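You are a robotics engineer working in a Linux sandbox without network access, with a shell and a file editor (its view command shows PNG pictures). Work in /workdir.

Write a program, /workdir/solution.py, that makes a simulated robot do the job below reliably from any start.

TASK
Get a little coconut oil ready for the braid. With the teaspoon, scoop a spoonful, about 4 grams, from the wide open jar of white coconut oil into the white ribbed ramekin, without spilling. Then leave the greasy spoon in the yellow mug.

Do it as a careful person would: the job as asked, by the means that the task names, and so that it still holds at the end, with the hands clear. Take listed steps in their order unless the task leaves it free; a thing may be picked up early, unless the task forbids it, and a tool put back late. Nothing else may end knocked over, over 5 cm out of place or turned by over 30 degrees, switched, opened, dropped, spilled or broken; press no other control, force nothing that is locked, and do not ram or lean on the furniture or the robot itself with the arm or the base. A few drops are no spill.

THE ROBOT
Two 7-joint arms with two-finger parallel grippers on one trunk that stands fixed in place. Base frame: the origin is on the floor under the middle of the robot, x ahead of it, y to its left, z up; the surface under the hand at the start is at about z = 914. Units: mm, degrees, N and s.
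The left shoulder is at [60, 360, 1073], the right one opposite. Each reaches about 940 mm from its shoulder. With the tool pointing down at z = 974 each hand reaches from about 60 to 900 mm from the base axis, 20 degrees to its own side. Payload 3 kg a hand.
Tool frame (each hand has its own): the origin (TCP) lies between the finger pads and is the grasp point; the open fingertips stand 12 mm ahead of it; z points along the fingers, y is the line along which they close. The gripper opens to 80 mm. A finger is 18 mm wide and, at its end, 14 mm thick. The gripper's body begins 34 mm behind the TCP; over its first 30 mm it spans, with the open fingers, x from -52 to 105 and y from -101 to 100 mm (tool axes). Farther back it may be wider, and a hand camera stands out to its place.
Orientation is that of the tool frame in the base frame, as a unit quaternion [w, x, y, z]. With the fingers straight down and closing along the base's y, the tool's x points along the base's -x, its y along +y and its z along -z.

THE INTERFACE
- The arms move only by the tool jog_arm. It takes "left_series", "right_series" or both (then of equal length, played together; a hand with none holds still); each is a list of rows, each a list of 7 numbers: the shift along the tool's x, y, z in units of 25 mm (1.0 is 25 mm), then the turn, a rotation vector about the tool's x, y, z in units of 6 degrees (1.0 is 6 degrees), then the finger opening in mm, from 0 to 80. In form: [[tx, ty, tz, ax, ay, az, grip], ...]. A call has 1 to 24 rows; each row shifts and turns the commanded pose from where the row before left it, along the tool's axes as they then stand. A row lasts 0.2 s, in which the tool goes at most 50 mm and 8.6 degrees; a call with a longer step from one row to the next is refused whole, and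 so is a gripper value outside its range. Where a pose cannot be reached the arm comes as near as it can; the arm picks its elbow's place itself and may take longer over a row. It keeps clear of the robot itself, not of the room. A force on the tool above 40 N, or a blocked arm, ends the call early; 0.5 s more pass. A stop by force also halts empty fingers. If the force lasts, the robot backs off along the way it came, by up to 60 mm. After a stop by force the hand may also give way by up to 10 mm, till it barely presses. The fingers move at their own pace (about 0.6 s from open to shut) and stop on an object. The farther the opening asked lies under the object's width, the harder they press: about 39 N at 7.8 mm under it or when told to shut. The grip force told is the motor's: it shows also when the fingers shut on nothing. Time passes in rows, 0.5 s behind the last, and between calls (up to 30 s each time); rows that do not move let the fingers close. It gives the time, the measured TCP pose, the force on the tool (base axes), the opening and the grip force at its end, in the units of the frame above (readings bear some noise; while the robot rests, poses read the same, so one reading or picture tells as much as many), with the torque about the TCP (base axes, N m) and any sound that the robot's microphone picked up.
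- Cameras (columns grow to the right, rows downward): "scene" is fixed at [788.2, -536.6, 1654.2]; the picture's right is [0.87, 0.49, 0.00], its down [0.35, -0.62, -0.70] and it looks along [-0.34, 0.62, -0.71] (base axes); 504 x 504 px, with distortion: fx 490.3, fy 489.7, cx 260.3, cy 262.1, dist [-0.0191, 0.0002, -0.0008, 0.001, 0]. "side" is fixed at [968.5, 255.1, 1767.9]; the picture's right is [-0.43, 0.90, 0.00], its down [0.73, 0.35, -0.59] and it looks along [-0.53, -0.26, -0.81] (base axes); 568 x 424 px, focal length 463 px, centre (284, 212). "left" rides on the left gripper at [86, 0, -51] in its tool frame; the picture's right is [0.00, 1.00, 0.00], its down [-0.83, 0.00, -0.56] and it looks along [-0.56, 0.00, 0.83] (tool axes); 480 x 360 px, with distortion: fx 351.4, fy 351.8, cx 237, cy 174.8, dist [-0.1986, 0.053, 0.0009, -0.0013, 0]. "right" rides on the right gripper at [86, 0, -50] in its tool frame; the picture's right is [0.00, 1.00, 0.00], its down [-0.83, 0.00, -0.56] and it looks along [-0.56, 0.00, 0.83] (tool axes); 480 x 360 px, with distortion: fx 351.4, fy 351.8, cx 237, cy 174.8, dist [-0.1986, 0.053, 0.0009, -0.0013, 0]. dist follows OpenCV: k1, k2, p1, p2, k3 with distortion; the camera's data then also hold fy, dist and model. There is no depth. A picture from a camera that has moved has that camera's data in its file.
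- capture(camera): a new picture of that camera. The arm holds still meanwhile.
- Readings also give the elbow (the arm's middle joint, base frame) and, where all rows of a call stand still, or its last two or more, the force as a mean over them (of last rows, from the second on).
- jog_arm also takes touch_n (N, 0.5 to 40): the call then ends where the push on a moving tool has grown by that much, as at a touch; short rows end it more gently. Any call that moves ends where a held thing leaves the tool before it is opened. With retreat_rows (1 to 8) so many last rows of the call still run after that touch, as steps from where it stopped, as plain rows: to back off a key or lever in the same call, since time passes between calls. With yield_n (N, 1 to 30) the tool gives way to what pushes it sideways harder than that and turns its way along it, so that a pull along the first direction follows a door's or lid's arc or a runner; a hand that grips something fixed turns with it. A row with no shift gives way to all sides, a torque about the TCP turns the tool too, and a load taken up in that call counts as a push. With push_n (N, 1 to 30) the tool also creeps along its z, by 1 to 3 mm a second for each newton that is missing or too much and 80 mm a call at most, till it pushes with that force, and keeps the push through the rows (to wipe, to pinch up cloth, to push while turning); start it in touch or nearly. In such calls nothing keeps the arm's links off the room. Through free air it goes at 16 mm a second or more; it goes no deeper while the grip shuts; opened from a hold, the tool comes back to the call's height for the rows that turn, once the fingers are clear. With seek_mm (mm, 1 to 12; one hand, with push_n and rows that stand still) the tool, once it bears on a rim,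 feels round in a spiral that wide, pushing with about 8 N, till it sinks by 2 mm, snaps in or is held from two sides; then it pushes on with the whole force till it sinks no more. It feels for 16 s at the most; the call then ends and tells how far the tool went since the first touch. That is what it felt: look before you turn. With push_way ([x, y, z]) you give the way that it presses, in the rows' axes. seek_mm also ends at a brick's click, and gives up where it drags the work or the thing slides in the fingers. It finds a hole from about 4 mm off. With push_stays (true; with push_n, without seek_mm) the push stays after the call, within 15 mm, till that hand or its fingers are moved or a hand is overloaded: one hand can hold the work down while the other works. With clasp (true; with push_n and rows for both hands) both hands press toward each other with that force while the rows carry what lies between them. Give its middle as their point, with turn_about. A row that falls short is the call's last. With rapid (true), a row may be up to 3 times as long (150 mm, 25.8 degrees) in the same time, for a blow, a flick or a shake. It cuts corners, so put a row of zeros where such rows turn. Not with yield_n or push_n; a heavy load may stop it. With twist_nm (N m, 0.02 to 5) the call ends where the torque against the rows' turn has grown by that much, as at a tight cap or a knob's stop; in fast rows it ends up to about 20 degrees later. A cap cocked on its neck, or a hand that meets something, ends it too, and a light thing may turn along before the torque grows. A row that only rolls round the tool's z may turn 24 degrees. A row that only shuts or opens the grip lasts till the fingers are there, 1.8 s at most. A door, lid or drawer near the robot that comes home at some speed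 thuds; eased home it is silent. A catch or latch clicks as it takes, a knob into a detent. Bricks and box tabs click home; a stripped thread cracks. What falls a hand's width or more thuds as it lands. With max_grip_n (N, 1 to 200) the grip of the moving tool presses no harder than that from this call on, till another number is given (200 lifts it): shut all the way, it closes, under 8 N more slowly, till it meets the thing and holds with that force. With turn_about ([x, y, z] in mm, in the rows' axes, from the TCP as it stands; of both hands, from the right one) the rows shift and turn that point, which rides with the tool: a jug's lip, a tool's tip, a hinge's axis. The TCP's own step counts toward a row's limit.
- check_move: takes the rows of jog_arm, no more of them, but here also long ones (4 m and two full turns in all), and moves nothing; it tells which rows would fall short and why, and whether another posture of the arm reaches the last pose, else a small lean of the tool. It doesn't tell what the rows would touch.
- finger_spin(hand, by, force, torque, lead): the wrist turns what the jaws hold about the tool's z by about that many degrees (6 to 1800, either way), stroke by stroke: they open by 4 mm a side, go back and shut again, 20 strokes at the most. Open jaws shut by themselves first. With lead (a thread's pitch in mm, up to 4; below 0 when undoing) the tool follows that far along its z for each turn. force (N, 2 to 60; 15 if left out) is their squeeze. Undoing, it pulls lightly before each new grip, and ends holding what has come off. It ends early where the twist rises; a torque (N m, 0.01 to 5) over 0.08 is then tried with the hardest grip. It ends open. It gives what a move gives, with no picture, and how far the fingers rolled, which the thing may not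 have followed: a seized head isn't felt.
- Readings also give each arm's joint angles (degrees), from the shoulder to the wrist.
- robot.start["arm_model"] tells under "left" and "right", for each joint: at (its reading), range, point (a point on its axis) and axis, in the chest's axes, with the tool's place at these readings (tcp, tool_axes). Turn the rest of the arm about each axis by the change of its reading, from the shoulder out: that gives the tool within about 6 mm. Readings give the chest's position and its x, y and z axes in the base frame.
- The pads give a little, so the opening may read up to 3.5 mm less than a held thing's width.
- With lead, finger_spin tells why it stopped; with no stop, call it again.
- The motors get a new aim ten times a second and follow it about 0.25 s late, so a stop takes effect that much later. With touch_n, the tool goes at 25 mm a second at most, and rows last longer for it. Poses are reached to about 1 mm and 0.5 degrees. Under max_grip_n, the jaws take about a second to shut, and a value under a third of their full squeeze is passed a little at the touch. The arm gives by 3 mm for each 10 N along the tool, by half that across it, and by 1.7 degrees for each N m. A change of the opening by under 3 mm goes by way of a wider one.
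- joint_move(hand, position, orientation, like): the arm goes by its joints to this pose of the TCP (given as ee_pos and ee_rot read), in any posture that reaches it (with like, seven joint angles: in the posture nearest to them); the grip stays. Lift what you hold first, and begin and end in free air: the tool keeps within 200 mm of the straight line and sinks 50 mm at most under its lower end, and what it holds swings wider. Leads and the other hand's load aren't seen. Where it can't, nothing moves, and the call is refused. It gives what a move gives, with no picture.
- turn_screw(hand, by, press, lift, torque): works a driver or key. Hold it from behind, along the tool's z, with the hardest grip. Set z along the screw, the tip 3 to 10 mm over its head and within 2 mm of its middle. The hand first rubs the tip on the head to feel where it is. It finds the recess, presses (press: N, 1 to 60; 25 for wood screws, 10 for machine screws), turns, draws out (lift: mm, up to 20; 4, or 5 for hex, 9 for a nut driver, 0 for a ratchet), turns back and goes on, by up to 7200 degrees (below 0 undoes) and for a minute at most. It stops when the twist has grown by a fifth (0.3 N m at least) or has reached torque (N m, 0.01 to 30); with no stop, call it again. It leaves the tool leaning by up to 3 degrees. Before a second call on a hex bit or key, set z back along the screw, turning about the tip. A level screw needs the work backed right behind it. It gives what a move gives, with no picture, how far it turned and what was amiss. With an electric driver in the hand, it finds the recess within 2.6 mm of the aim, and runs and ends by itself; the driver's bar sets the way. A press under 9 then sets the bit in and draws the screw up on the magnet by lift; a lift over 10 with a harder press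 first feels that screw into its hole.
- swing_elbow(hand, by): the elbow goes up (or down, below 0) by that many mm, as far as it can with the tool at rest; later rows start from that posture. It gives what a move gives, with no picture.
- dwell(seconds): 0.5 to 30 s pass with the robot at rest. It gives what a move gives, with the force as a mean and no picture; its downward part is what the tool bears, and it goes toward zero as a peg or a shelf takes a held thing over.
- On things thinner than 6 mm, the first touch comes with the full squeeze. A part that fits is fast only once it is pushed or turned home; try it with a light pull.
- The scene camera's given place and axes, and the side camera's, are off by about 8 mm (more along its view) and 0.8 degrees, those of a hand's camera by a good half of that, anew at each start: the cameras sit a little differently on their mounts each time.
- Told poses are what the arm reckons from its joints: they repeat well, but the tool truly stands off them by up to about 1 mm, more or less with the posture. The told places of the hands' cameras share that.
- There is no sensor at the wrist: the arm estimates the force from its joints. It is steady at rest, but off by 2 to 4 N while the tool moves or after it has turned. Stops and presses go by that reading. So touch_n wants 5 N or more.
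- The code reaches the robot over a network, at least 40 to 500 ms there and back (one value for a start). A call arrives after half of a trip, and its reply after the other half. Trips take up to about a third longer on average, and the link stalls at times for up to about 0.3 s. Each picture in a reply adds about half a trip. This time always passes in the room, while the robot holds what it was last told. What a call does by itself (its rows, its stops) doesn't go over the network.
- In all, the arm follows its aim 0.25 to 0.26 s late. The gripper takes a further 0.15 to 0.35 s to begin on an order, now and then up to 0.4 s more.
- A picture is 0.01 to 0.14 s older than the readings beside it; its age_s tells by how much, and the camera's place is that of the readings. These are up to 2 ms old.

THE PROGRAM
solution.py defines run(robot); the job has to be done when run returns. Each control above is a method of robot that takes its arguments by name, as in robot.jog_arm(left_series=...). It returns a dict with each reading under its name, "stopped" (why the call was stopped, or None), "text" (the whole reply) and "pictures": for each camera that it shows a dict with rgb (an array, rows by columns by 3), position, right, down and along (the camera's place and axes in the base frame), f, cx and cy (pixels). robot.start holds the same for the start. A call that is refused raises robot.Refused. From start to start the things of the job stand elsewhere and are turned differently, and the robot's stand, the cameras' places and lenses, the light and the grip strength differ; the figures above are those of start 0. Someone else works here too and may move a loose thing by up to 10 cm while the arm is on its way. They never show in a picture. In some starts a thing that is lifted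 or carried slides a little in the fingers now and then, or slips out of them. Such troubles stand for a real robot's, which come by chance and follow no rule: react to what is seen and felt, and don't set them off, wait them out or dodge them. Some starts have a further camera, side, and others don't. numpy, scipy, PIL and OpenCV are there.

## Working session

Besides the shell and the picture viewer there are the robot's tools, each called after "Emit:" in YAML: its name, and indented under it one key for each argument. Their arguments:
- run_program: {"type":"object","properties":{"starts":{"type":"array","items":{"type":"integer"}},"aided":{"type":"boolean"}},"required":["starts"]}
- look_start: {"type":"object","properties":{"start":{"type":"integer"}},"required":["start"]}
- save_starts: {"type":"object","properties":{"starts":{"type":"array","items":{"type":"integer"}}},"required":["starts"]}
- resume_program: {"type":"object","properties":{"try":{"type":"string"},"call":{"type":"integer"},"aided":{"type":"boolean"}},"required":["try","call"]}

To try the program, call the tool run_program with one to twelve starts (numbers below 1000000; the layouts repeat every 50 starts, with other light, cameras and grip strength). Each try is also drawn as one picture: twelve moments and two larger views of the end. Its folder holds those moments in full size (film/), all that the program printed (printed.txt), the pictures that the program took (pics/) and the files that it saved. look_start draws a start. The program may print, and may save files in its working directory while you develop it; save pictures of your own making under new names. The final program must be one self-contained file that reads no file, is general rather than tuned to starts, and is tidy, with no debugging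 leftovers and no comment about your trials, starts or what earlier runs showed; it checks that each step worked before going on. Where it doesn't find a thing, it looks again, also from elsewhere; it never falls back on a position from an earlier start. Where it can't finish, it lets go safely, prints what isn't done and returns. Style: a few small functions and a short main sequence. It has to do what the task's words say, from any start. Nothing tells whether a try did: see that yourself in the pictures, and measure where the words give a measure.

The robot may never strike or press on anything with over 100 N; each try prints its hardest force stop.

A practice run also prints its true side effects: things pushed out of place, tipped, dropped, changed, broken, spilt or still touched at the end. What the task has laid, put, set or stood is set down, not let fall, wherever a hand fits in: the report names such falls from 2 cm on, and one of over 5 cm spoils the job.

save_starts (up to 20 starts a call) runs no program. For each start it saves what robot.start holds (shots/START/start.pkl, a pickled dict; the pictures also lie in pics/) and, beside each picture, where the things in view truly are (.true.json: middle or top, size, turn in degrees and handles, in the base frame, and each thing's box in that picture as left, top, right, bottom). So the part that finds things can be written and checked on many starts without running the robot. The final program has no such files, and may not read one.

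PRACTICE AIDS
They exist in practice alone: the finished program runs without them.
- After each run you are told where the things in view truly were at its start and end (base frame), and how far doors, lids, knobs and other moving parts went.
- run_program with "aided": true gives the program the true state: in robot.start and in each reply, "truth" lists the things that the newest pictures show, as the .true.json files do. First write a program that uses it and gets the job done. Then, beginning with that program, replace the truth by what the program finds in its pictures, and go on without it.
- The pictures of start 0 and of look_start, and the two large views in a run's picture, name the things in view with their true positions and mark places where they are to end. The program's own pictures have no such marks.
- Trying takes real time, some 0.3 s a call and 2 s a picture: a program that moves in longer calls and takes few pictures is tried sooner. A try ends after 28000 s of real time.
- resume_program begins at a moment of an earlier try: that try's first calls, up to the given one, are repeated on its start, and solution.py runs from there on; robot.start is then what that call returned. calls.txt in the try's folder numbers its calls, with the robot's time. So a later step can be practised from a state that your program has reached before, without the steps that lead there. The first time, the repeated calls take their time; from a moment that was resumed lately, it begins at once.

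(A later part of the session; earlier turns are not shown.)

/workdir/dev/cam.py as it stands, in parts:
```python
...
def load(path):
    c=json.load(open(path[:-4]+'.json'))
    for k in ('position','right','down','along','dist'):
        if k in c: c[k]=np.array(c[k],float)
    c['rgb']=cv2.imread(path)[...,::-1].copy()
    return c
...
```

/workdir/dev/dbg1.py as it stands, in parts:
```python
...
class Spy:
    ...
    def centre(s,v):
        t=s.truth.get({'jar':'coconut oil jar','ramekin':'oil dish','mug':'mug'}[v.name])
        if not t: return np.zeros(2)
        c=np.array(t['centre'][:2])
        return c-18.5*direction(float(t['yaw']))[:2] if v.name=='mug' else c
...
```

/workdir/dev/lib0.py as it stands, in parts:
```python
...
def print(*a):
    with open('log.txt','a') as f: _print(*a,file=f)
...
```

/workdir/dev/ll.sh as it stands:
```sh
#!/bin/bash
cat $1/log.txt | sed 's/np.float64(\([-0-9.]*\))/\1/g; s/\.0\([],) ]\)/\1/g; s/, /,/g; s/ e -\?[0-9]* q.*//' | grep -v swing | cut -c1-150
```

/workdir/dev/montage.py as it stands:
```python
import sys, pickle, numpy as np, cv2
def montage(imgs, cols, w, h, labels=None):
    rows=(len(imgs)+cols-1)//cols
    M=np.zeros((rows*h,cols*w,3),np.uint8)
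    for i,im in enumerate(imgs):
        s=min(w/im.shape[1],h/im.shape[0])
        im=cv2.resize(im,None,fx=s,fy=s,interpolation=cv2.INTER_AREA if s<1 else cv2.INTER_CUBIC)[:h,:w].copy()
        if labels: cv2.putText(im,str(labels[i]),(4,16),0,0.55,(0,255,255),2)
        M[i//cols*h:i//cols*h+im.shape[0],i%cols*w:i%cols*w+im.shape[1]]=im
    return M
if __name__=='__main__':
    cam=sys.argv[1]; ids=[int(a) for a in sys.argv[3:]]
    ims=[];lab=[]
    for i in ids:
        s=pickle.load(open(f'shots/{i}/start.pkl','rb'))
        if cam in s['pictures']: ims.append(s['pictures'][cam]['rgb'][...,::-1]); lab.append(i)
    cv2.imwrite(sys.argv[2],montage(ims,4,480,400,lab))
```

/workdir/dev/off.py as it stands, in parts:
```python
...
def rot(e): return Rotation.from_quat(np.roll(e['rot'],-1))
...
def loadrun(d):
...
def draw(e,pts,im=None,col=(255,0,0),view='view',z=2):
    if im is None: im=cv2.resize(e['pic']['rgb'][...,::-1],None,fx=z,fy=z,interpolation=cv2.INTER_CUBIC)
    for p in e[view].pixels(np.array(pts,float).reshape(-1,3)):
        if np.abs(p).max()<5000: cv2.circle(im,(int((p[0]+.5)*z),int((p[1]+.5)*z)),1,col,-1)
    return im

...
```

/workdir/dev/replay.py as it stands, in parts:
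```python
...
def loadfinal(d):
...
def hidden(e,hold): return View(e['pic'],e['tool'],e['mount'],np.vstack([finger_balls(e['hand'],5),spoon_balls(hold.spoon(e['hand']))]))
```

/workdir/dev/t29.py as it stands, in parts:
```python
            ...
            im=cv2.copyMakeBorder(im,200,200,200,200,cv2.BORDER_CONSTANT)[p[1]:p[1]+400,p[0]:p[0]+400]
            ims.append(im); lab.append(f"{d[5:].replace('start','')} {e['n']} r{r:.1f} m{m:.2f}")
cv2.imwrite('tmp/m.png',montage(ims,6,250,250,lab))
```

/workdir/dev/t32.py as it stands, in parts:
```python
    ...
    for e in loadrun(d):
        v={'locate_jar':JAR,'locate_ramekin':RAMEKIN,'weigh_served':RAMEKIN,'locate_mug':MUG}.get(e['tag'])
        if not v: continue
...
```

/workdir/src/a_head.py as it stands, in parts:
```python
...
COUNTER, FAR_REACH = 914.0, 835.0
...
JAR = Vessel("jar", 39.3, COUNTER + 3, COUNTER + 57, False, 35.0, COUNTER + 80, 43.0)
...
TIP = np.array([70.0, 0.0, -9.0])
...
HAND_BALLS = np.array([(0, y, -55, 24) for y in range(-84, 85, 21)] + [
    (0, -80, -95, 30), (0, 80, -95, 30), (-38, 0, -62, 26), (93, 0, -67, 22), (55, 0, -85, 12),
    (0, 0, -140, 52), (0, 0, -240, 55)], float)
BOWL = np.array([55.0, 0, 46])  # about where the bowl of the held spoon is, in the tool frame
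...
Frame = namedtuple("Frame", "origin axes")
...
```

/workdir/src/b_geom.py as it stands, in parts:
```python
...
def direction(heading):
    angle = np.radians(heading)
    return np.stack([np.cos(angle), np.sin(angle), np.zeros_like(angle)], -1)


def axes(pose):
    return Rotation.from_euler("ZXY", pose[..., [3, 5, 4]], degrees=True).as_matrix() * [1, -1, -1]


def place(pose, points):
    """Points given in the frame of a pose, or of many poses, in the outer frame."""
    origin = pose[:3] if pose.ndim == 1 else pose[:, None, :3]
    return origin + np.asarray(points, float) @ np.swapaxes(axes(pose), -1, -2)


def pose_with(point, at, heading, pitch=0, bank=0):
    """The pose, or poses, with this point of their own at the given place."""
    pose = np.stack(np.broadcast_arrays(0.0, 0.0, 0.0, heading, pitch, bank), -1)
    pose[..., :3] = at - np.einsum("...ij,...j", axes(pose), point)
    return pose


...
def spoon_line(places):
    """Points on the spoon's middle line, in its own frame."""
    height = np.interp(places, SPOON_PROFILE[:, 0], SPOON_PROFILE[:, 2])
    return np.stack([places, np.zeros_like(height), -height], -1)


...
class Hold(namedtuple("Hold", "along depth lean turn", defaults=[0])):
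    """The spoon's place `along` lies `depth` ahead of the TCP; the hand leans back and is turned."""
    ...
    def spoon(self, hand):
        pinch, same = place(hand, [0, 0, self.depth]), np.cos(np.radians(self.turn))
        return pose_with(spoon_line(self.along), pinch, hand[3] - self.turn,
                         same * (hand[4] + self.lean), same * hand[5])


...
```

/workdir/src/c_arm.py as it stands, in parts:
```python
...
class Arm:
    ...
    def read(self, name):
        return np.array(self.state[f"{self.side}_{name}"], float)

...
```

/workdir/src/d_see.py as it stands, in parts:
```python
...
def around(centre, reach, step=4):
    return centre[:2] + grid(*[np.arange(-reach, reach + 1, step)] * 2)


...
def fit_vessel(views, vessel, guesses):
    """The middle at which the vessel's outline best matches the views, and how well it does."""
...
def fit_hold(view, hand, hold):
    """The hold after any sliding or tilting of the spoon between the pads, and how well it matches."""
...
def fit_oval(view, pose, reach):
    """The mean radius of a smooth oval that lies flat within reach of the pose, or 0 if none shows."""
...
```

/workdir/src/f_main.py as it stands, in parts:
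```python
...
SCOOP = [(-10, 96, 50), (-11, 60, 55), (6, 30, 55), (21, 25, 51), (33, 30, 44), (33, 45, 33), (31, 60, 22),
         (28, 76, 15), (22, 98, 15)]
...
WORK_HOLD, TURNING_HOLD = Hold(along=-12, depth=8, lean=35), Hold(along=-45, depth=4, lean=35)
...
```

View /workdir/tmp/m.png

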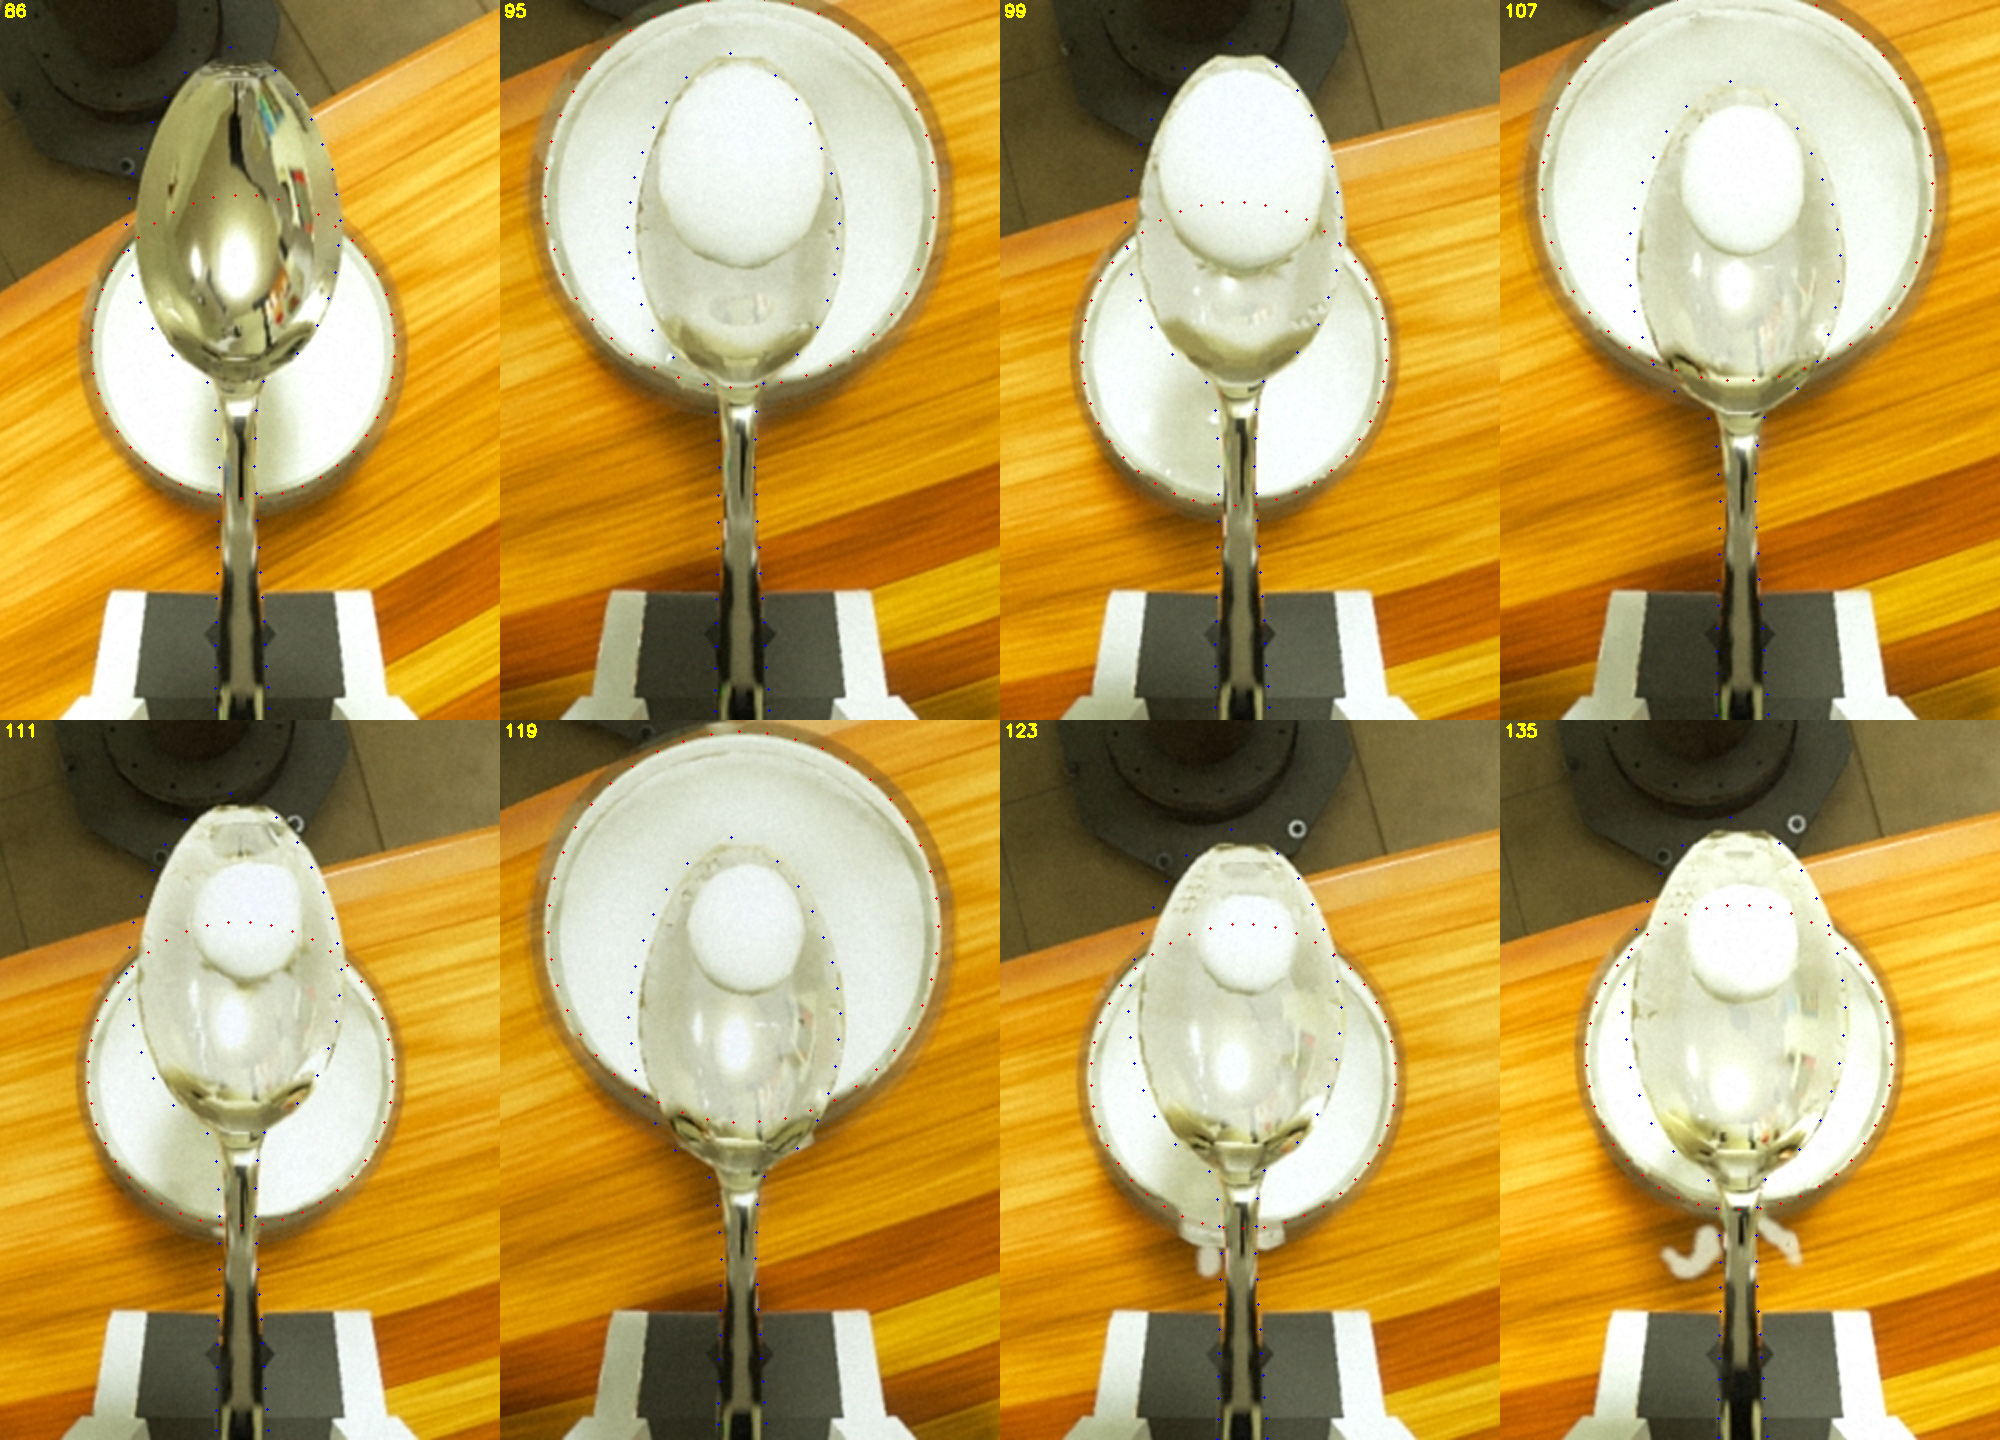

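```bash
cd /workdir && ls -t dev | head -80 | tr '\n' ' '; cat dev/r2.py dev/r3.py; python - <<'E'
import json
for t in json.load(open('shots/20/pics/000_scene.true.json'))['things']:
    if 'key' not in t['name']: print(t)
E
ls runs | cut -c1-3 | uniq -c | tr '\n' ' '; for r in runs/0*; do [ -f $r/solution.py ] && echo "$(basename $r | cut -c1-3) $(grep -A1 -m1 '^SCOOP' $r/solution.py | tr -d '\n ' | cut -c1-130)"; done | uniq -f1
```

```text
t50.py replay.py ends.py pm.py t43.py r3.py t42.py t41.py t40.py r2.py ll.sh r1.py t39.py mock.py t37.py t38.py t36.py build.sh sh.sh dbg1.py t35.py e14.py dw.py e15.py t34.py t33.py lg.sh peek0.py peek.py t32.py t31.py e13.py t30.py t29.py t28.py resume.py off.py t27.py x3.py t26.py mklump.py t25.py t24.py t23.py x2.py dz.py x1.py flip.py t22.py t21.py t20.py t19.py t18.py t17.py t16.py dn.py t15.py ed.py t14.py dry.py t13.py t12.py t11.py t10.py t9.py t8.py t7.py t6.py t5.py t4.py dm.py e12.py t3.py e11.py dbg0.py t2.py e10.py t1.py e9.py e8.py def drop_over(cook,vessel,shift=(0,0,0)):
    done=[]
    def step(c):
        if not done:
            done.append(1); c.locate(vessel); a=c.arm
            p=a.pose; p[:3]+=shift[0]*direction(p[3])+shift[1]*direction(p[3]+90)+[0,0,shift[2]]; a.follow([p])
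            log('DROP',vessel,a.hold.spoon(a.pose))
            a.state=a.robot.jog_arm(**{a.side+'_series':[[0,0,0,0,0,0,20]]}); a.set_fingers(0)
        c.take_spoon()
    cook.persist(step)
def run(robot):
    cook=resumed(robot,'038_start160',44); cook.room.microwave=-390; cook.arm.hold=WORK_HOLD; cook.arm.opening=0.
    try:
        drop_over(cook,RAMEKIN,(0,0,-25))
        drop_over(cook,JAR,(0,0,-10))
        cook.persist(serve_oil); cook.persist(stow_spoon)
    except Trouble as t: print(t)
def run(robot):
    cook=resumed(robot,'041_start160',103); cook.room.microwave=-390
    try:
        cook.jolted=True; assert cook.sees_spoon_in(JAR)
        cook.persist(serve_oil); cook.persist(stow_spoon)
    except Trouble as t: print(t)
{'name': 'teaspoon', 'centre': [613.0, 227.0, 921.0], 'size': [140.0, 29.0, 14.0], 'yaw': -98.0, 'tilt': 0, 'foot_top_z': [914.0, 928.0], 'handles': [[616.0, 246.0, 921.0]], 'box': [265, 389, 306, 455]}
{'name': 'coconut oil jar', 'centre': [453.0, -52.0, 954.0], 'size': [84.0, 84.0, 80.0], 'yaw': -31.0, 'tilt': 0, 'foot_top_z': [914.0, 994.0], 'box': [259, 255, 303, 312]}
{'name': 'oil dish', 'centre': [681.0, 37.0, 937.0], 'size': [90.0, 88.0, 46.0], 'yaw': -103.0, 'tilt': 0, 'foot_top_z': [914.0, 960.0], 'box': [167, 329, 220, 383]}
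{'name': 'mug', 'centre': [702.0, -264.0, 961.0], 'size': [116.0, 78.0, 95.0], 'yaw': -109.0, 'tilt': 0, 'foot_top_z': [914.0, 1009.0], 'handles': [[684.0, -315.0, 969.0]], 'box': [96, 235, 140, 296]}
      1 002       1 003       1 004       1 005       4 006       1 007       1 008       1 009       1 010       1 011       1 012       1 013       1 014       1 015       1 016       1 017       1 018       4 019       6 020       6 021       4 022       3 023       1 024       3 025       1 026       1 027       1 028       4 029       4 030       2 031       1 032       1 033       6 034       2 035       1 036       4 037       8 038       1 039       1 040       1 041       1 042       1 043      10 044 002 
019 SCOOP=[(-10,96,50),(-12,61,55),(5,31,55),(20,26,51),(33,31,44),(33,46,33),(32,61,22),(31,76,15),(28,100,15)]WIPE=[(20,75,50),(20,2
020 SCOOP=[(-10,96,50),(-11,60,55),(6,30,55),(21,25,51),(33,30,44),(33,45,33),(31,60,22),(28,76,15),(26,100,15)]
025 SCOOP=[(-10,96,50),(-11,60,55),(6,30,55),(21,25,51),(33,30,44),(33,45,33),(31,60,22),(28,76,15),(22,98,15)]
033 
034 SCOOP=[(-10,96,50),(-11,60,55),(6,30,55),(21,25,51),(33,30,44),(33,45,33),(31,60,22),(28,76,15),(22,98,15)]
```

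```bash
cd /workdir && cat > dev/t51.py <<'E'
exec(open('dev/replay.py').read())
from multiprocessing import Pool
def one(d):
    out=[]
    if os.path.exists(d+'/data.pkl'):
        D=[e for e in loadrun(d) if e['tag']!='start']
        if not D or 'coconut oil jar' not in D[-1]['truth']: return []
        for e in D: e['tool']=Frame(e['pos'],rot(e).as_matrix())
        true=lambda e:centre(e,JAR) if 'coconut oil jar' in e['truth'] else np.zeros(2); D=[e for e in D if e['hold']]
    else:
        D=list(loadfinal(d).values())[6:]; k=d.split('start')[1]
        c0=[t for f in glob.glob(f'shots/{k}/pics/*.true.json') for t in json.load(open(f))['things'] if t['name']=='coconut oil jar'][0]['centre'][:2]; true=lambda e:np.array(c0)
    hold=WORK_HOLD; pre=None
    for e in D:
        c=true(e); sp=hold.spoon(e['hand']); tip=place(sp,TIP)
        if np.linalg.norm(tip[:2]-c)>70: hold=WORK_HOLD; pre=None; continue
        h,m=fit_hold(e['bare'],e['hand'],hold)
        if m<0.45: continue
        hold=h; sp=hold.spoon(e['hand']); tip=place(sp,TIP)
        if e['hand'][4]>-26 and tip[2]<COUNTER+112:
            if pre:
                R=axes(np.r_[0,0,0,sp[3],0,0])[:2,:2]; err=(pre[1]-c)@R; err2=(fit_vessel([hidden(e,hold)],JAR,around(c,12,3))[0]-c)@R
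                r=fit_oval(e['bare'],np.r_[place(sp,[58,0,-7]),sp[3:]],23)
                out.append(f"{d[5:]} {e['n']} hold {pre[0].along:.1f}/{pre[0].lean:.1f} d {hold.along-pre[0].along:+.1f}/{hold.lean-pre[0].lean:+.1f} err {err} close {err2} bank {sp[5]:.0f} r {r:.1f}")
            pre=None
        elif pre is None: pre=(hold,fit_vessel([hidden(e,hold)],JAR,around(c,30,3))[0])
    return out
ds=[d for d in sorted(glob.glob('runs/*')) if d[5:8] in('029','030','034','035','037','038','044')]
with Pool(4) as p:
    for o in p.map(one,ds):
        for l in o: print(l)
E
nproc; time python dev/t51.py 2>&1 | grep -v Warn | tail -100
```

```text
2
029_start13 71 hold -13.0/34.5 d +0.3/+1.7 err [1.4 0.9] close [1.9 1.8] bank -0 r 9.8
029_start14 53 hold -12.5/32.7 d -0.1/+3.6 err [ 2.1 -1.1] close [4.7 1.3] bank 0 r 10.3
029_start15 38 hold -13.0/34.1 d -0.0/+1.1 err [-2.5  1.7] close [3.  0.3] bank -0 r 9.7
029_start15 48 hold -13.0/33.9 d +0.0/+1.2 err [2.2 0.8] close [3.3 0.7] bank -0 r 10.0
030_start16 55 hold -13.1/34.1 d +0.4/-2.6 err [-1.5 -0.3] close [3.5 5.5] bank 0 r 8.2
030_start16 65 hold -12.9/29.8 d +0.5/-0.1 err [-0.4  3.8] close [1.7 2.1] bank -0 r 12.5
030_start16 75 hold -12.9/28.1 d +0.8/-3.1 err [-3.   0.3] close [0.9 2.5] bank -0 r 10.1
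030_start17 52 hold -12.3/35.8 d +0.1/+0.2 err [ 0.4 -0.2] close [ 0.3 -0.5] bank 0 r 9.6
030_start17 62 hold -12.2/35.2 d +0.9/+2.7 err [-0.1 -0.2] close [ 0.3 -0.5] bank -0 r 9.4
030_start17 72 hold -11.0/36.9 d +3.4/-0.6 err [-0.6 -0.5] close [ 0.3 -0.5] bank 0 r 8.1
030_start17 82 hold -7.6/34.8 d +0.0/+0.4 err [-0.7 -0.2] close [ 0.4 -0.2] bank -0 r 10.5
030_start18 41 hold -13.0/33.4 d -0.2/+3.4 err [2.9 0. ] close [ 2.8 -3.1] bank 0 r 10.9
030_start65 39 hold -9.5/37.6 d +5.0/-0.4 err [0.6 0.8] close [1.2 0.3] bank 0 r 9.1
030_start65 49 hold -5.8/35.8 d +2.7/+3.3 err [-0.6  0. ] close [ 0.8 -0.1] bank 0 r 10.2
034_start100 59 hold -13.9/34.1 d -0.1/+1.2 err [ 1.9 -0.8] close [2.  0.5] bank 0 r 9.8
034_start101 77 hold -13.5/34.4 d -0.0/+2.0 err [2.7 3.6] close [1.8 5. ] bank -0 r 9.7
034_start102 99 hold -13.3/35.6 d +3.3/+3.9 err [ 1.3 -0.2] close [1.6 0.2] bank -0 r 10.5
034_start103 59 hold -13.1/35.4 d +0.3/+0.8 err [-0.6  1.5] close [ 2.9 -2.8] bank 0 r 9.9
034_start11 46 hold -12.3/32.9 d -0.4/+3.6 err [ 3.1 -1.8] close [7.1 0.2] bank -0 r 11.9
034_start11 56 hold -12.6/33.2 d +1.0/-2.6 err [-1.6 -1. ] close [ 8.4 -0.3] bank -0 r 8.7
034_start11 66 hold -12.4/28.9 d +1.5/-3.3 err [-1.7 -0.7] close [ 2.5 -4. ] bank -0 r 11.0
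034_start11 162 hold -11.5/32.8 d -0.3/+3.3 err [ 3.7 -0.9] close [3.3 1.3] bank 0 r 9.9
034_start19 97 hold -12.6/37.3 d +0.3/+0.4 err [ 1.6 -0. ] close [1.5 0.7] bank 0 r 8.3
034_start19 107 hold -12.6/35.9 d +0.6/+2.1 err [1.2 0.3] close [1.7 0.9] bank -0 r 9.8
035_start118 42 hold -13.5/34.2 d +0.2/+2.7 err [1.4 0.9] close [1.5 1.7] bank 0 r 11.0
035_start118 65 hold -13.4/30.8 d +0.4/+2.4 err [0.8 1.3] close [5.2 1.5] bank -0 r 9.8
035_start118 88 hold -13.4/30.0 d -0.2/+3.6 err [1.8 1.5] close [3.4 2.9] bank -0 r 11.7
035_start118 113 hold -13.3/25.6 d +0.7/-0.1 err [-1.7 -0.1] close [-2. -2.] bank -0 r 10.1
035_start118 136 hold -13.9/27.2 d +2.1/-5.6 err [-1.9  1.2] close [-3.6 -2.7] bank -0 r 7.8
035_start68 42 hold -13.6/34.7 d +0.1/+2.6 err [1.8 1. ] close [2.1 1.1] bank -0 r 13.4
035_start68 63 hold -13.1/30.3 d +0.6/-0.8 err [-1.6 -0. ] close [2.4 1.4] bank -0 r 11.8
035_start68 89 hold -12.3/24.9 d -0.6/+1.2 err [1.7 1. ] close [2.4 1.7] bank -0 r 11.0
035_start68 114 hold -13.2/23.1 d +1.1/-1.1 err [-2.6 -1.1] close [-4.4 -2.5] bank -0 r 10.7
035_start68 144 hold -14.6/27.6 d +2.5/-5.9 err [3.8 1.5] close [3.8 1.5] bank -0 r 11.1
035_start68 182 hold -12.6/26.4 d +0.2/-5.0 err [-6.6  0.6] close [6.4 2.1] bank 0 r 11.1
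037_start102 76 hold -13.4/34.8 d -0.2/+2.6 err [ 1.7 -0.7] close [ 1.3 -0.2] bank 0 r 11.5
037_start11 38 hold -13.0/33.2 d +0.4/+0.7 err [-0.5  0.2] close [1.4 0.3] bank -0 r 12.4
037_start150 55 hold -14.7/35.1 d -0.0/-0.2 err [ 0.6 -0. ] close [ 0.4 -0.8] bank 0 r 10.4
037_start55 55 hold -13.8/34.4 d +1.0/-3.0 err [-3.6 -0.3] close [ 1.7 -0.5] bank -0 r 10.0
037_start55 65 hold -13.7/30.0 d +1.5/-2.1 err [-3.1  1.3] close [1.9 0.7] bank 0 r 9.5
037_start55 75 hold -13.5/26.4 d +1.1/-0.8 err [-0.   0.2] close [ 1.3 -0. ] bank -0 r 9.1
037_start55 85 hold -13.2/23.4 d +0.8/+2.2 err [0.4 0.3] close [ 0.8 -0.1] bank -0 r 12.1
038_start154 74 hold -12.9/32.0 d +0.4/+2.0 err [ 3.3 -0.2] close [6.7 2.5] bank -0 r 11.4
038_start156 71 hold -13.6/33.7 d -0.4/+1.6 err [0.4 2.3] close [ 0.2 -4.5] bank -0 r 10.7
038_start157 62 hold -12.5/33.8 d -0.3/+2.4 err [2.7 0.2] close [ 3.3 -4.2] bank -0 r 12.9
038_start157 72 hold -12.5/33.6 d -0.4/+3.2 err [1.4 0.4] close [-0.1 -3.7] bank -0 r 12.5
038_start158 73 hold -14.1/34.2 d +0.2/+0.5 err [ 0.1 -0.3] close [ 1.  -0.3] bank 0 r 10.6
038_start159 98 hold -12.9/34.2 d +1.9/+2.6 err [2.4 0.6] close [ 4.9 -1.1] bank 0 r 10.9
038_start160 55 hold -13.3/35.4 d -0.2/+0.9 err [ 2. -0.] close [2.7 0.2] bank 0 r 12.3
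038_start162 58 hold -13.3/35.1 d +0.0/+1.7 err [0.9 4.5] close [2.5 2.2] bank 0 r 11.3
044_start20 95 hold -13.1/34.9 d +0.2/+0.8 err [1.  1.2] close [1.8 0.7] bank 0 r 12.6
044_start20 107 hold -13.0/34.4 d +4.5/+0.4 err [0.4 0.4] close [1.8 1.2] bank 0 r 9.4
044_start20 119 hold -9.1/34.0 d +5.7/+0.5 err [1.2 0.4] close [1.7 1. ] bank 0 r 8.2
044_start20 130 hold -4.1/34.0 d +0.6/-3.8 err [-3.4  2.3] close [1.8 0.7] bank 0 r 8.5
044_start20 142 hold -3.8/29.1 d +1.4/-4.9 err [-5.1  0.5] close [1.9 0.9] bank -0 r 9.1
044_start20 154 hold -3.5/24.5 d +2.5/-7.0 err [-5.2  0.9] close [2.  1.4] bank -0 r 10.8
044_start21 66 hold -5.3/37.6 d +5.2/+1.6 err [ 1.2 -0.9] close [0.9 0.6] bank 0 r 7.4
044_start21 78 hold -0.6/39.1 d +2.4/+1.7 err [0.5 0.9] close [-1.7  1.6] bank 0 r 9.5
044_start21 91 hold 1.2/39.8 d +3.0/+4.5 err [-2.3  1.6] close [-0.8  1.6] bank 0 r 9.0
044_start22 110 hold -12.7/33.9 d +0.2/+0.0 err [-1.5 -3.3] close [ 1.7 -5.5] bank 0 r 10.3
044_start23 69 hold -12.8/34.8 d -0.2/+0.8 err [0.9 0.4] close [1.9 0.1] bank 0 r 10.6
044_start24 131 hold -6.9/38.1 d +0.6/+0.7 err [0.8 0.9] close [1.2 0.6] bank 0 r 8.6
044_start24 244 hold -12.8/35.2 d -0.1/-0.2 err [1.3 0.8] close [2.6 1.1] bank 0 r 9.2
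044_start24 255 hold -13.0/33.4 d +0.5/-0.8 err [2.2 1.1] close [2.7 1.3] bank -0 r 9.9
044_start25 69 hold -13.0/35.1 d +0.4/+0.9 err [0.5 0.9] close [1.2 0.1] bank -0 r 10.2
044_start25 81 hold -13.0/34.5 d -0.2/+0.8 err [-0.2  0.1] close [1.2 0.2] bank -0 r 12.2
044_start26 65 hold -13.2/33.1 d +0.3/+0.3 err [-1.7 -1.8] close [ 4.6 -1.7] bank 0 r 10.2
044_start26 77 hold -13.4/30.5 d +0.4/+2.9 err [0.7 0.4] close [ 4.4 -0.7] bank -0 r 9.9
044_start26 90 hold -13.1/30.3 d +1.2/+0.2 err [0.7 0.3] close [2.6 0.9] bank -0 r 10.2
044_start27 80 hold -10.6/38.3 d +0.6/+0.7 err [0.3 1.7] close [2.2 2.2] bank -1 r 9.8
044_start28 66 hold -10.6/35.6 d -0.2/+0.2 err [ 0.4 -0.4] close [ 0.5 -0.7] bank 0 r 8.9
044_start28 78 hold -10.6/34.8 d +0.1/-0.4 err [-0.5 -0.6] close [ 0.9 -0.3] bank 0 r 11.2
044_start29 98 hold -12.8/36.6 d +3.9/+0.5 err [1.5 0. ] close [ 2.6 -0. ] bank 0 r 8.2
044_start29 110 hold -6.8/38.0 d -0.0/-0.9 err [0. 0.] close [2.1 0.2] bank 0 r 9.7
044_start29 121 hold -6.5/35.1 d -0.5/+1.8 err [0.9 0.1] close [2.3 0.4] bank -0 r 12.6
real	2m5.782s
user	3m46.206s
sys	0m18.288s
```

```bash
cd /workdir && cat > dev/t52.py <<'E'
exec(open('dev/off.py').read())
pl=np.linspace(-30,70,101); und=spoon_line(pl); und[:,2]+=np.maximum(9*np.sqrt(np.maximum(1-((pl-47)/23)**2,0)),2.2)
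def show(path):
    path=np.array(path,float); way=np.r_[0,np.cumsum(np.linalg.norm(np.diff(path,axis=0)[:,:2],axis=1))]; out=[]
    for s in np.arange(0,way[-1],6):
        a,h,p=[np.interp(s,way,c) for c in path.T]; sp=pose_with(TIP,np.array([a,0,h]),0.,p); P=place(sp,und)
        d=np.linalg.norm(P-[-33,0,80],axis=1); i=d.argmin(); sg=np.sign((np.array([-33,0,80])-P[i])@axes(sp)[:,2])
        hand=WORK_HOLD.hand(sp); F=place(hand,[(x,0,z) for x in(-9,9) for z in(12,0,-10)]); cam=place(hand,HAND_BALLS[:,:3])[:,2]-HAND_BALLS[:,3]
        out.append(f'{a:.0f},{h:.0f}:{sg*d[i]:.1f}@{pl[i]:.0f}/f{np.linalg.norm(F-[-33,0,80],axis=1).min():.0f}')
    print(' '.join(out),way[-1],'\n')
show(SCOOP)
show([(-4, 96, 55), (-6, 58, 60), (7, 30, 57)]+SCOOP[3:])
show([(-3, 96, 55), (-5, 57, 58), (8, 30, 57),(21,25,53),(33,30,45)]+SCOOP[5:])
E
python dev/t52.py; python - <<'E'
import cv2,numpy as np
a=cv2.imread('/workdir/runs/044_start24/pics/082_right.png')[:140,280:480]; b=cv2.imread('/workdir/runs/044_start24/pics/280_right.png')[80:260,330:480]; c=cv2.imread('/workdir/runs/044_start24/pics/154_right.png')[:220,120:350]
cv2.imwrite('/workdir/tmp/m.png',np.hstack([cv2.resize(x,None,fx=600/x.shape[0],fy=600/x.shape[0],interpolation=cv2.INTER_CUBIC) for x in(a,b,c)]))
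E
```

```text
-10,96:21.6@61/f76 -10,90:16.7@59/f71 -10,84:12.0@57/f65 -10,78:7.8@54/f60 -11,72:4.0@50/f55 -11,66:0.9@46/f50 -11,60:-1.5@41/f44 -8,55:-0.3@35/f38 -5,50:1.9@30/f32 -2,44:5.2@27/f26 1,39:6.4@18/f21 4,34:5.6@11/f15 7,30:5.1@5/f10 13,28:6.2@-1/f8 19,26:6.6@-6/f10 24,26:7.2@-10/f9 30,29:7.8@-12/f7 33,33:7.5@-12/f6 33,39:6.7@-9/f10 33,45:6.4@-6/f9 32,51:6.2@-3/f8 31,57:6.4@1/f9 31,63:7.5@4/f11 29,68:10.1@6/f15 28,74:12.8@8/f18 27,80:17.6@10/f23 25,86:22.5@29/f29 24,92:25.1@31/f35 22,97:28.3@33/f41 168.52222885921745 

-4,96:26.1@59/f77 -4,90:21.5@58/f72 -5,84:17.4@55/f66 -5,78:13.5@52/f61 -5,72:10.3@49/f55 -6,66:7.5@45/f50 -6,60:5.6@40/f44 -4,54:5.8@35/f38 -2,49:7.4@31/f32 1,44:10.0@28/f27 3,38:10.7@16/f21 6,33:8.7@8/f15 10,29:7.9@3/f11 16,27:7.6@-3/f10 21,25:6.7@-8/f10 27,27:7.5@-11/f8 32,30:8.0@-14/f6 33,35:7.1@-11/f8 33,41:6.6@-8/f10 33,47:6.3@-4/f9 32,53:6.3@-1/f8 31,59:6.5@2/f9 30,65:8.6@5/f13 29,71:11.2@7/f16 28,77:14.4@9/f20 26,83:19.9@11/f26 25,88:23.5@30/f32 23,94:26.4@32/f38 166.00443705756967 

-3,96:26.7@59/f77 -3,90:22.2@57/f72 -4,84:17.9@54/f66 -4,78:14.0@52/f60 -4,72:10.7@48/f55 -5,66:7.8@44/f49 -5,60:5.7@40/f43 -4,54:5.4@35/f38 -1,49:7.4@31/f32 1,44:10.2@27/f26 4,38:10.8@14/f20 7,33:9.3@8/f15 11,29:9.0@2/f12 16,27:9.4@-4/f12 22,25:9.4@-9/f11 28,28:9.6@-11/f8 33,30:9.4@-14/f6 33,36:7.9@-11/f8 33,42:6.8@-7/f10 33,48:6.2@-4/f9 32,54:6.3@-1/f8 31,60:6.5@2/f10 30,66:8.9@5/f13 29,72:11.6@7/f16 28,78:15.2@9/f21 26,83:20.6@12/f27 24,89:23.9@30/f32 23,95:26.8@32/f38 165.16135983276482 
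```

View /workdir/tmp/m.png

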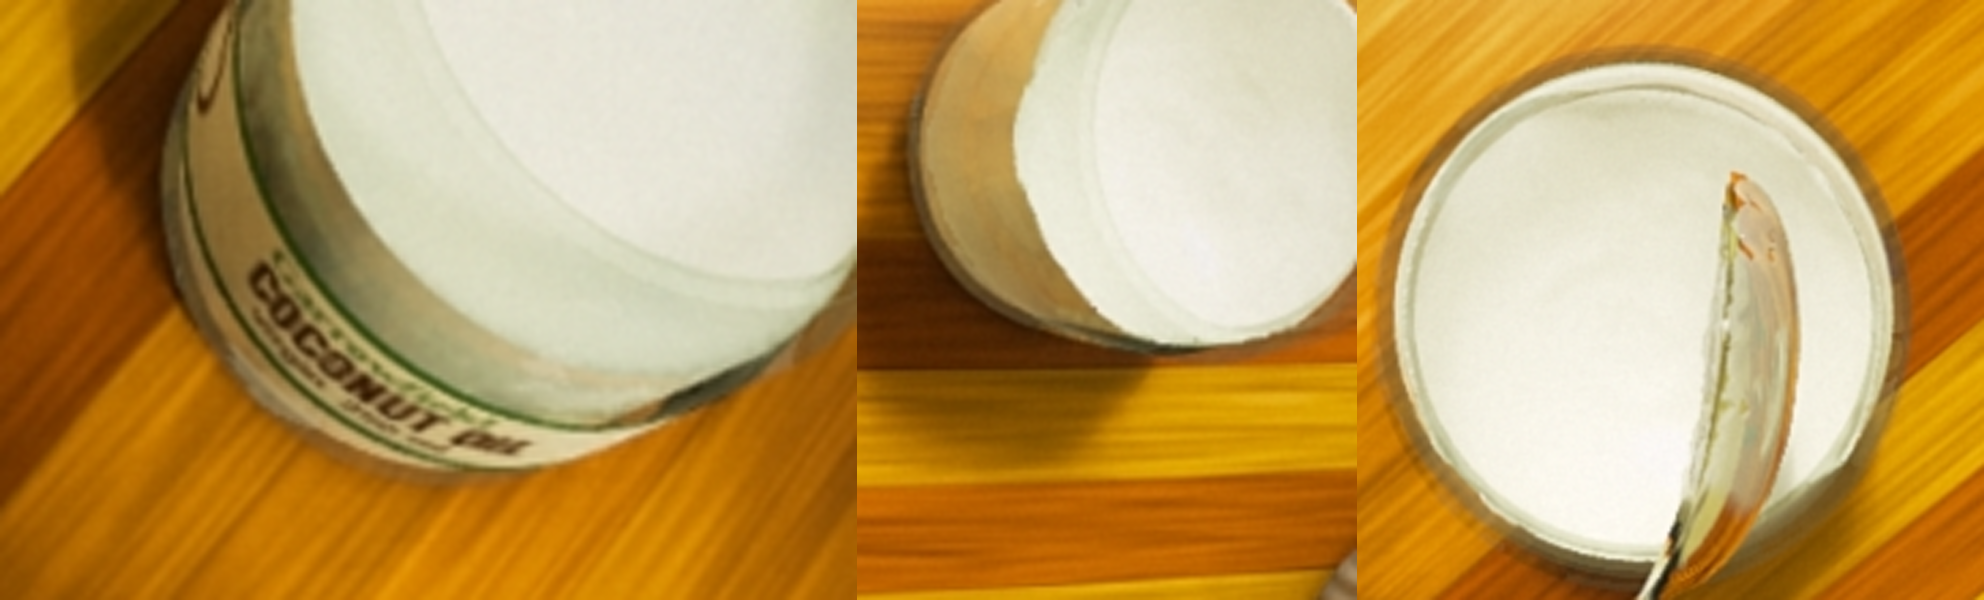

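```bash
cd /workdir && for d in runs/029* runs/030* runs/034* runs/037* runs/038*; do echo -n "$(basename $d) "; dev/ll.sh $d | grep -E "^ vessel" | sed -E 's/ vessel (.).* match ([0-9.]+) err /\1/' | head -12 | tr '\n' ' '; echo; done
```

```text
029_start11 j[-4.5,0.3] r[-3.7,-0.5] m[-7.5,0.6] 
029_start13 j[-3.3,1.8] r[-2,1.2] m[-4.8,1.1] j[0.7,-1.5] r[0.8,-1.5] m[-0.5,-0.1] m[0.7,-1.6] r[0.3,-1.5] 
029_start14 j[-2,0.3] r[-4.2,2] m[-5.8,1.4] j[2,-1.2] r[0.3,-1.5] m[-1.3,-0.1] m[1,-1.9] r[0.8,-1.5] 
029_start15 j[-5.7,1.2] r[-7,1.3] m[-5.6,2.5] j[-1,2.2] j[-1.5,1.7] r[-1.8,1] m[0.9,-2.7] m[0.4,-3] r[0.2,-1] 
030_start16 j[-4.5,0] r[-2.8,-0] m[-6.5,-1] j[-1.5,2] j[-3.7,-2.5] j[-2.2,1.5] r[1,-2.8] m[-88.8,8.3] m[-59.3,52.3] m[-59,53.8] m[-100.3,5.5] m[-100.8,2] 
030_start17 j[0.5,-0.7] r[-0.7,1.5] m[-1.8,2.6] j[-0.5,0] j[0.3,-0.2] j[0,-0.7] j[0.5,-0.5] r[0.3,0.2] m[-0.5,0.4] m[-0.7,0.4] r[0.5,-1] 
030_start18 j[-1.5,1] r[-5.3,0.2] m[-6.5,1.9] j[2.7,-2] r[0.7,-1] m[-0.7,-0.9] m[-2.7,-0.6] r[0.2,-1.7] 
030_start65 j[-1.7,-1] r[-2,0.5] m[-2.1,0] j[0,1.2] j[0,0.2] r[-0.5,0.3] m[0.6,1.3] m[-1,0.5] r[-0.5,0.3] 
034_start100 j[-1.5,0.8] r[-4,0.5] m[-4.3,-1.8] j[-1.8,0.3] r[-1.3,0.5] m[0.9,-1.8] m[1.4,-1.8] r[0.5,-1.8] 
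034_start101 j[-0.2,0.7] r[-0.5,1] m[-4.1,1.4] j[1,-1.5] r[-0.5,-0.8] m[-0.3,0.4] m[-0.1,0.2] r[0.5,-1] 
034_start102 j[-3,2] r[-5,1.7] m[-5.6,1.8] j[1.3,-0.5] r[1.2,-0.8] m[-2.6,2.8] m[1.6,-1] r[1,-0.8] 
034_start103 j[-4,-1] r[-1.7,-0.2] m[-2.3,3.2] j[2.5,2.5] r[1.5,-0.7] m[0.4,0.4] m[0.9,-0.6] r[0,-2] 
034_start11 j[-4.5,0.3] r[-4,-1.7] m[-7.5,0.1] j[2.2,-2.7] j[0.5,1.5] j[0.7,1.7] r[1.8,-3.2] r[2,-2] r[1.8,-2.2] j[0.7,-7.3] j[2,-3.8] r[1.8,-2.2] 
034_start19 j[-2,0.7] r[-1.3,2.2] m[-4.2,-0.1] j[-1.3,1.2] j[-0,0.5] j[-0.8,1] r[-1,2] m[1,1.6] m[0.5,2.6] r[0,1.7] 
037_start102 j[-2.8,0.7] r[-5,0.8] m[-5.6,1.3] j[1.7,-0.3] r[1.3,-0.5] m[1.1,-0.5] m[1.4,-0.5] r[1,-0.7] 
037_start11 j[-0.3,0.5] r[0.7,0.3] m[-2.5,1.1] j[0.7,-0] r[0.7,-1.7] m[-0.5,-0.4] m[-0.2,-0.9] r[1,-1.7] 
037_start150 j[0.5,-1.5] r[-0.5,2.2] m[-4.6,2.7] j[-0.5,0.3] r[0.3,-0.5] m[0.9,0.2] m[1.7,-0.3] r[1.3,-0.2] 
037_start55 j[-0.5,1] r[-4.5,1.5] m[-4.3,0.6] j[-1.5,3.5] j[-1.3,2.7] j[0.5,3] j[-0.2,-0.5] r[0.5,-1] m[-1,-0.1] m[-2.5,0.6] r[0.5,-1.2] 
038_start154 j[1.2,1.2] r[-1.5,2.5] m[-2.5,2] j[-1.3,1.5] r[-4,1.7] m[-5,1.3] j[3,-1.5] r[1.5,-1.5] m[1.8,0.3] m[2,-0.7] r[1.7,-1.8] 
038_start156 j[-4,1.7] r[-4.8,1.3] m[-4.9,4.3] j[-1.7,-1.5] r[0.2,-2] m[-0.9,-1.7] m[-1.9,0.1] r[-0.3,-1] 
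038_start157 j[-3.7,0.7] r[-1.8,1] m[-6,1.9] j[1.8,-1.3] j[1,-1] r[1,-1] m[1,-1.1] m[-1,-0.8] r[1.8,-1.7] 
038_start158 j[1.8,1.5] r[0.5,1] m[-1.3,1.5] j[-0.5,0] r[-0.2,0.2] m[-0.3,-0.8] m[-0.8,0.7] r[-0.5,0.2] 
038_start159 j[-1.5,0.7] r[-2.2,2.2] m[-6.1,-0.9] j[1.8,-1.8] r[0.5,-1] m[1.4,-0.4] m[0.4,-0.7] r[-0.2,-0.5] 
038_start160 j[-3.2,1.5] r[-4.5,0] m[-5.1,2.8] j[-1.7,1] r[0.5,-1.5] m[0.1,0.3] m[-0.4,0] r[1.2,-1] 
038_start162 j[-1.5,-1.8] r[-2.3,1.5] m[-4.7,-0.9] j[-2.3,-3.5] r[0.2,-2.2] m[-0.2,-1.4] m[0.3,-1.4] r[0,-2] 
038_start166 j[-2.5,0.8] r[-1.3,0.8] m[-4,-0.2] 
```

```bash
cd /workdir && cat > dev/t53.py <<'E'
exec(open('dev/replay.py').read())
S=[]
for d in sorted(glob.glob('runs/*')):
    if d[5:8] in('019','020','021','022','023','025','028','029','030','034','035','037','038'):
        try: D=loadrun(d)
        except Exception as x: print(d,x); continue
        for e in D:
            if e['tag']=='locate_jar' and e['hold'] and 'coconut oil jar' in e['truth']:
                S.append(dict(name=f"{d[5:].replace('start','')} {e['n']}",pic=e['pic'],tool=Frame(e['pos'],rot(e).as_matrix()),mount=e['mount'],hand=e['hand'],hold=e['hold'],true=centre(e,JAR)))
    elif d[5:8]=='044':
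        k=d.split('start')[1]; c0=np.array([t for f in glob.glob(f'shots/{k}/pics/*.true.json') for t in json.load(open(f))['things'] if t['name']=='coconut oil jar'][0]['centre'][:2]); E=loadfinal(d); hold=WORK_HOLD
        for n,e in E.items():
            if n+1 in E and np.linalg.norm(place(e['hand'],BOWL)[:2]-c0)<50 and k!='21':
                hold=fit_hold(e['bare'],e['hand'],hold)[0]; S.append(dict(name=f'044_{k} {n}',pic=e['pic'],tool=e['tool'],mount=e['mount'],hand=e['hand'],hold=hold,true=c0))
pickle.dump([{k:tuple(v) if isinstance(v,tuple) else v for k,v in s.items()} for s in S],open('tmp/jars.pkl','wb')); print(len(S))
E
python dev/t53.py 2>/dev/null; cat > dev/t54.py <<'E'
exec(open('dev/replay.py').read())
S=pickle.load(open('tmp/jars.pkl','rb')); R=[]
for e in S:
    e['tool']=Frame(*e['tool']); e['mount']=Frame(*e['mount']); e['view']=hidden(e,Hold(*e['hold']))
    c,m=fit_vessel([e['view']],JAR,around(e['true'],21,3)); R.append((np.linalg.norm(c-e['true']),c,m,e,(c-e['true'])@axes(np.r_[e['hand'][:4],0,0])[:2,:2]))
err=np.array([r[4] for r in R]); print(err.mean(0),err.std(0),np.percentile([r[0] for r in R],[50,80,95,100]),min(r[2] for r in R))
ims=[];lab=[]
for n,c,m,e,x in sorted(R,key=lambda r:-r[0])[:12]:
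    ring=lambda c:np.c_[c+39.3*direction(np.arange(0,360,8.))[:,:2],np.full(45,JAR.level)]
    im=draw(e,ring(c),col=(0,0,255)); im=draw(e,ring(e['true']),im,(0,160,0)); ims.append(im[100:600,230:730]); lab.append(f"{e['name']} {x} {m:.2f}")
cv2.imwrite('tmp/m.png',montage(ims,4,500,500,lab))
E
python dev/t54.py 2>/dev/null
```

```text
106
[0.4 0.6] [2.3 1.4] [1.8 3.5 5.2 8.6] 0.06374447544415791
```

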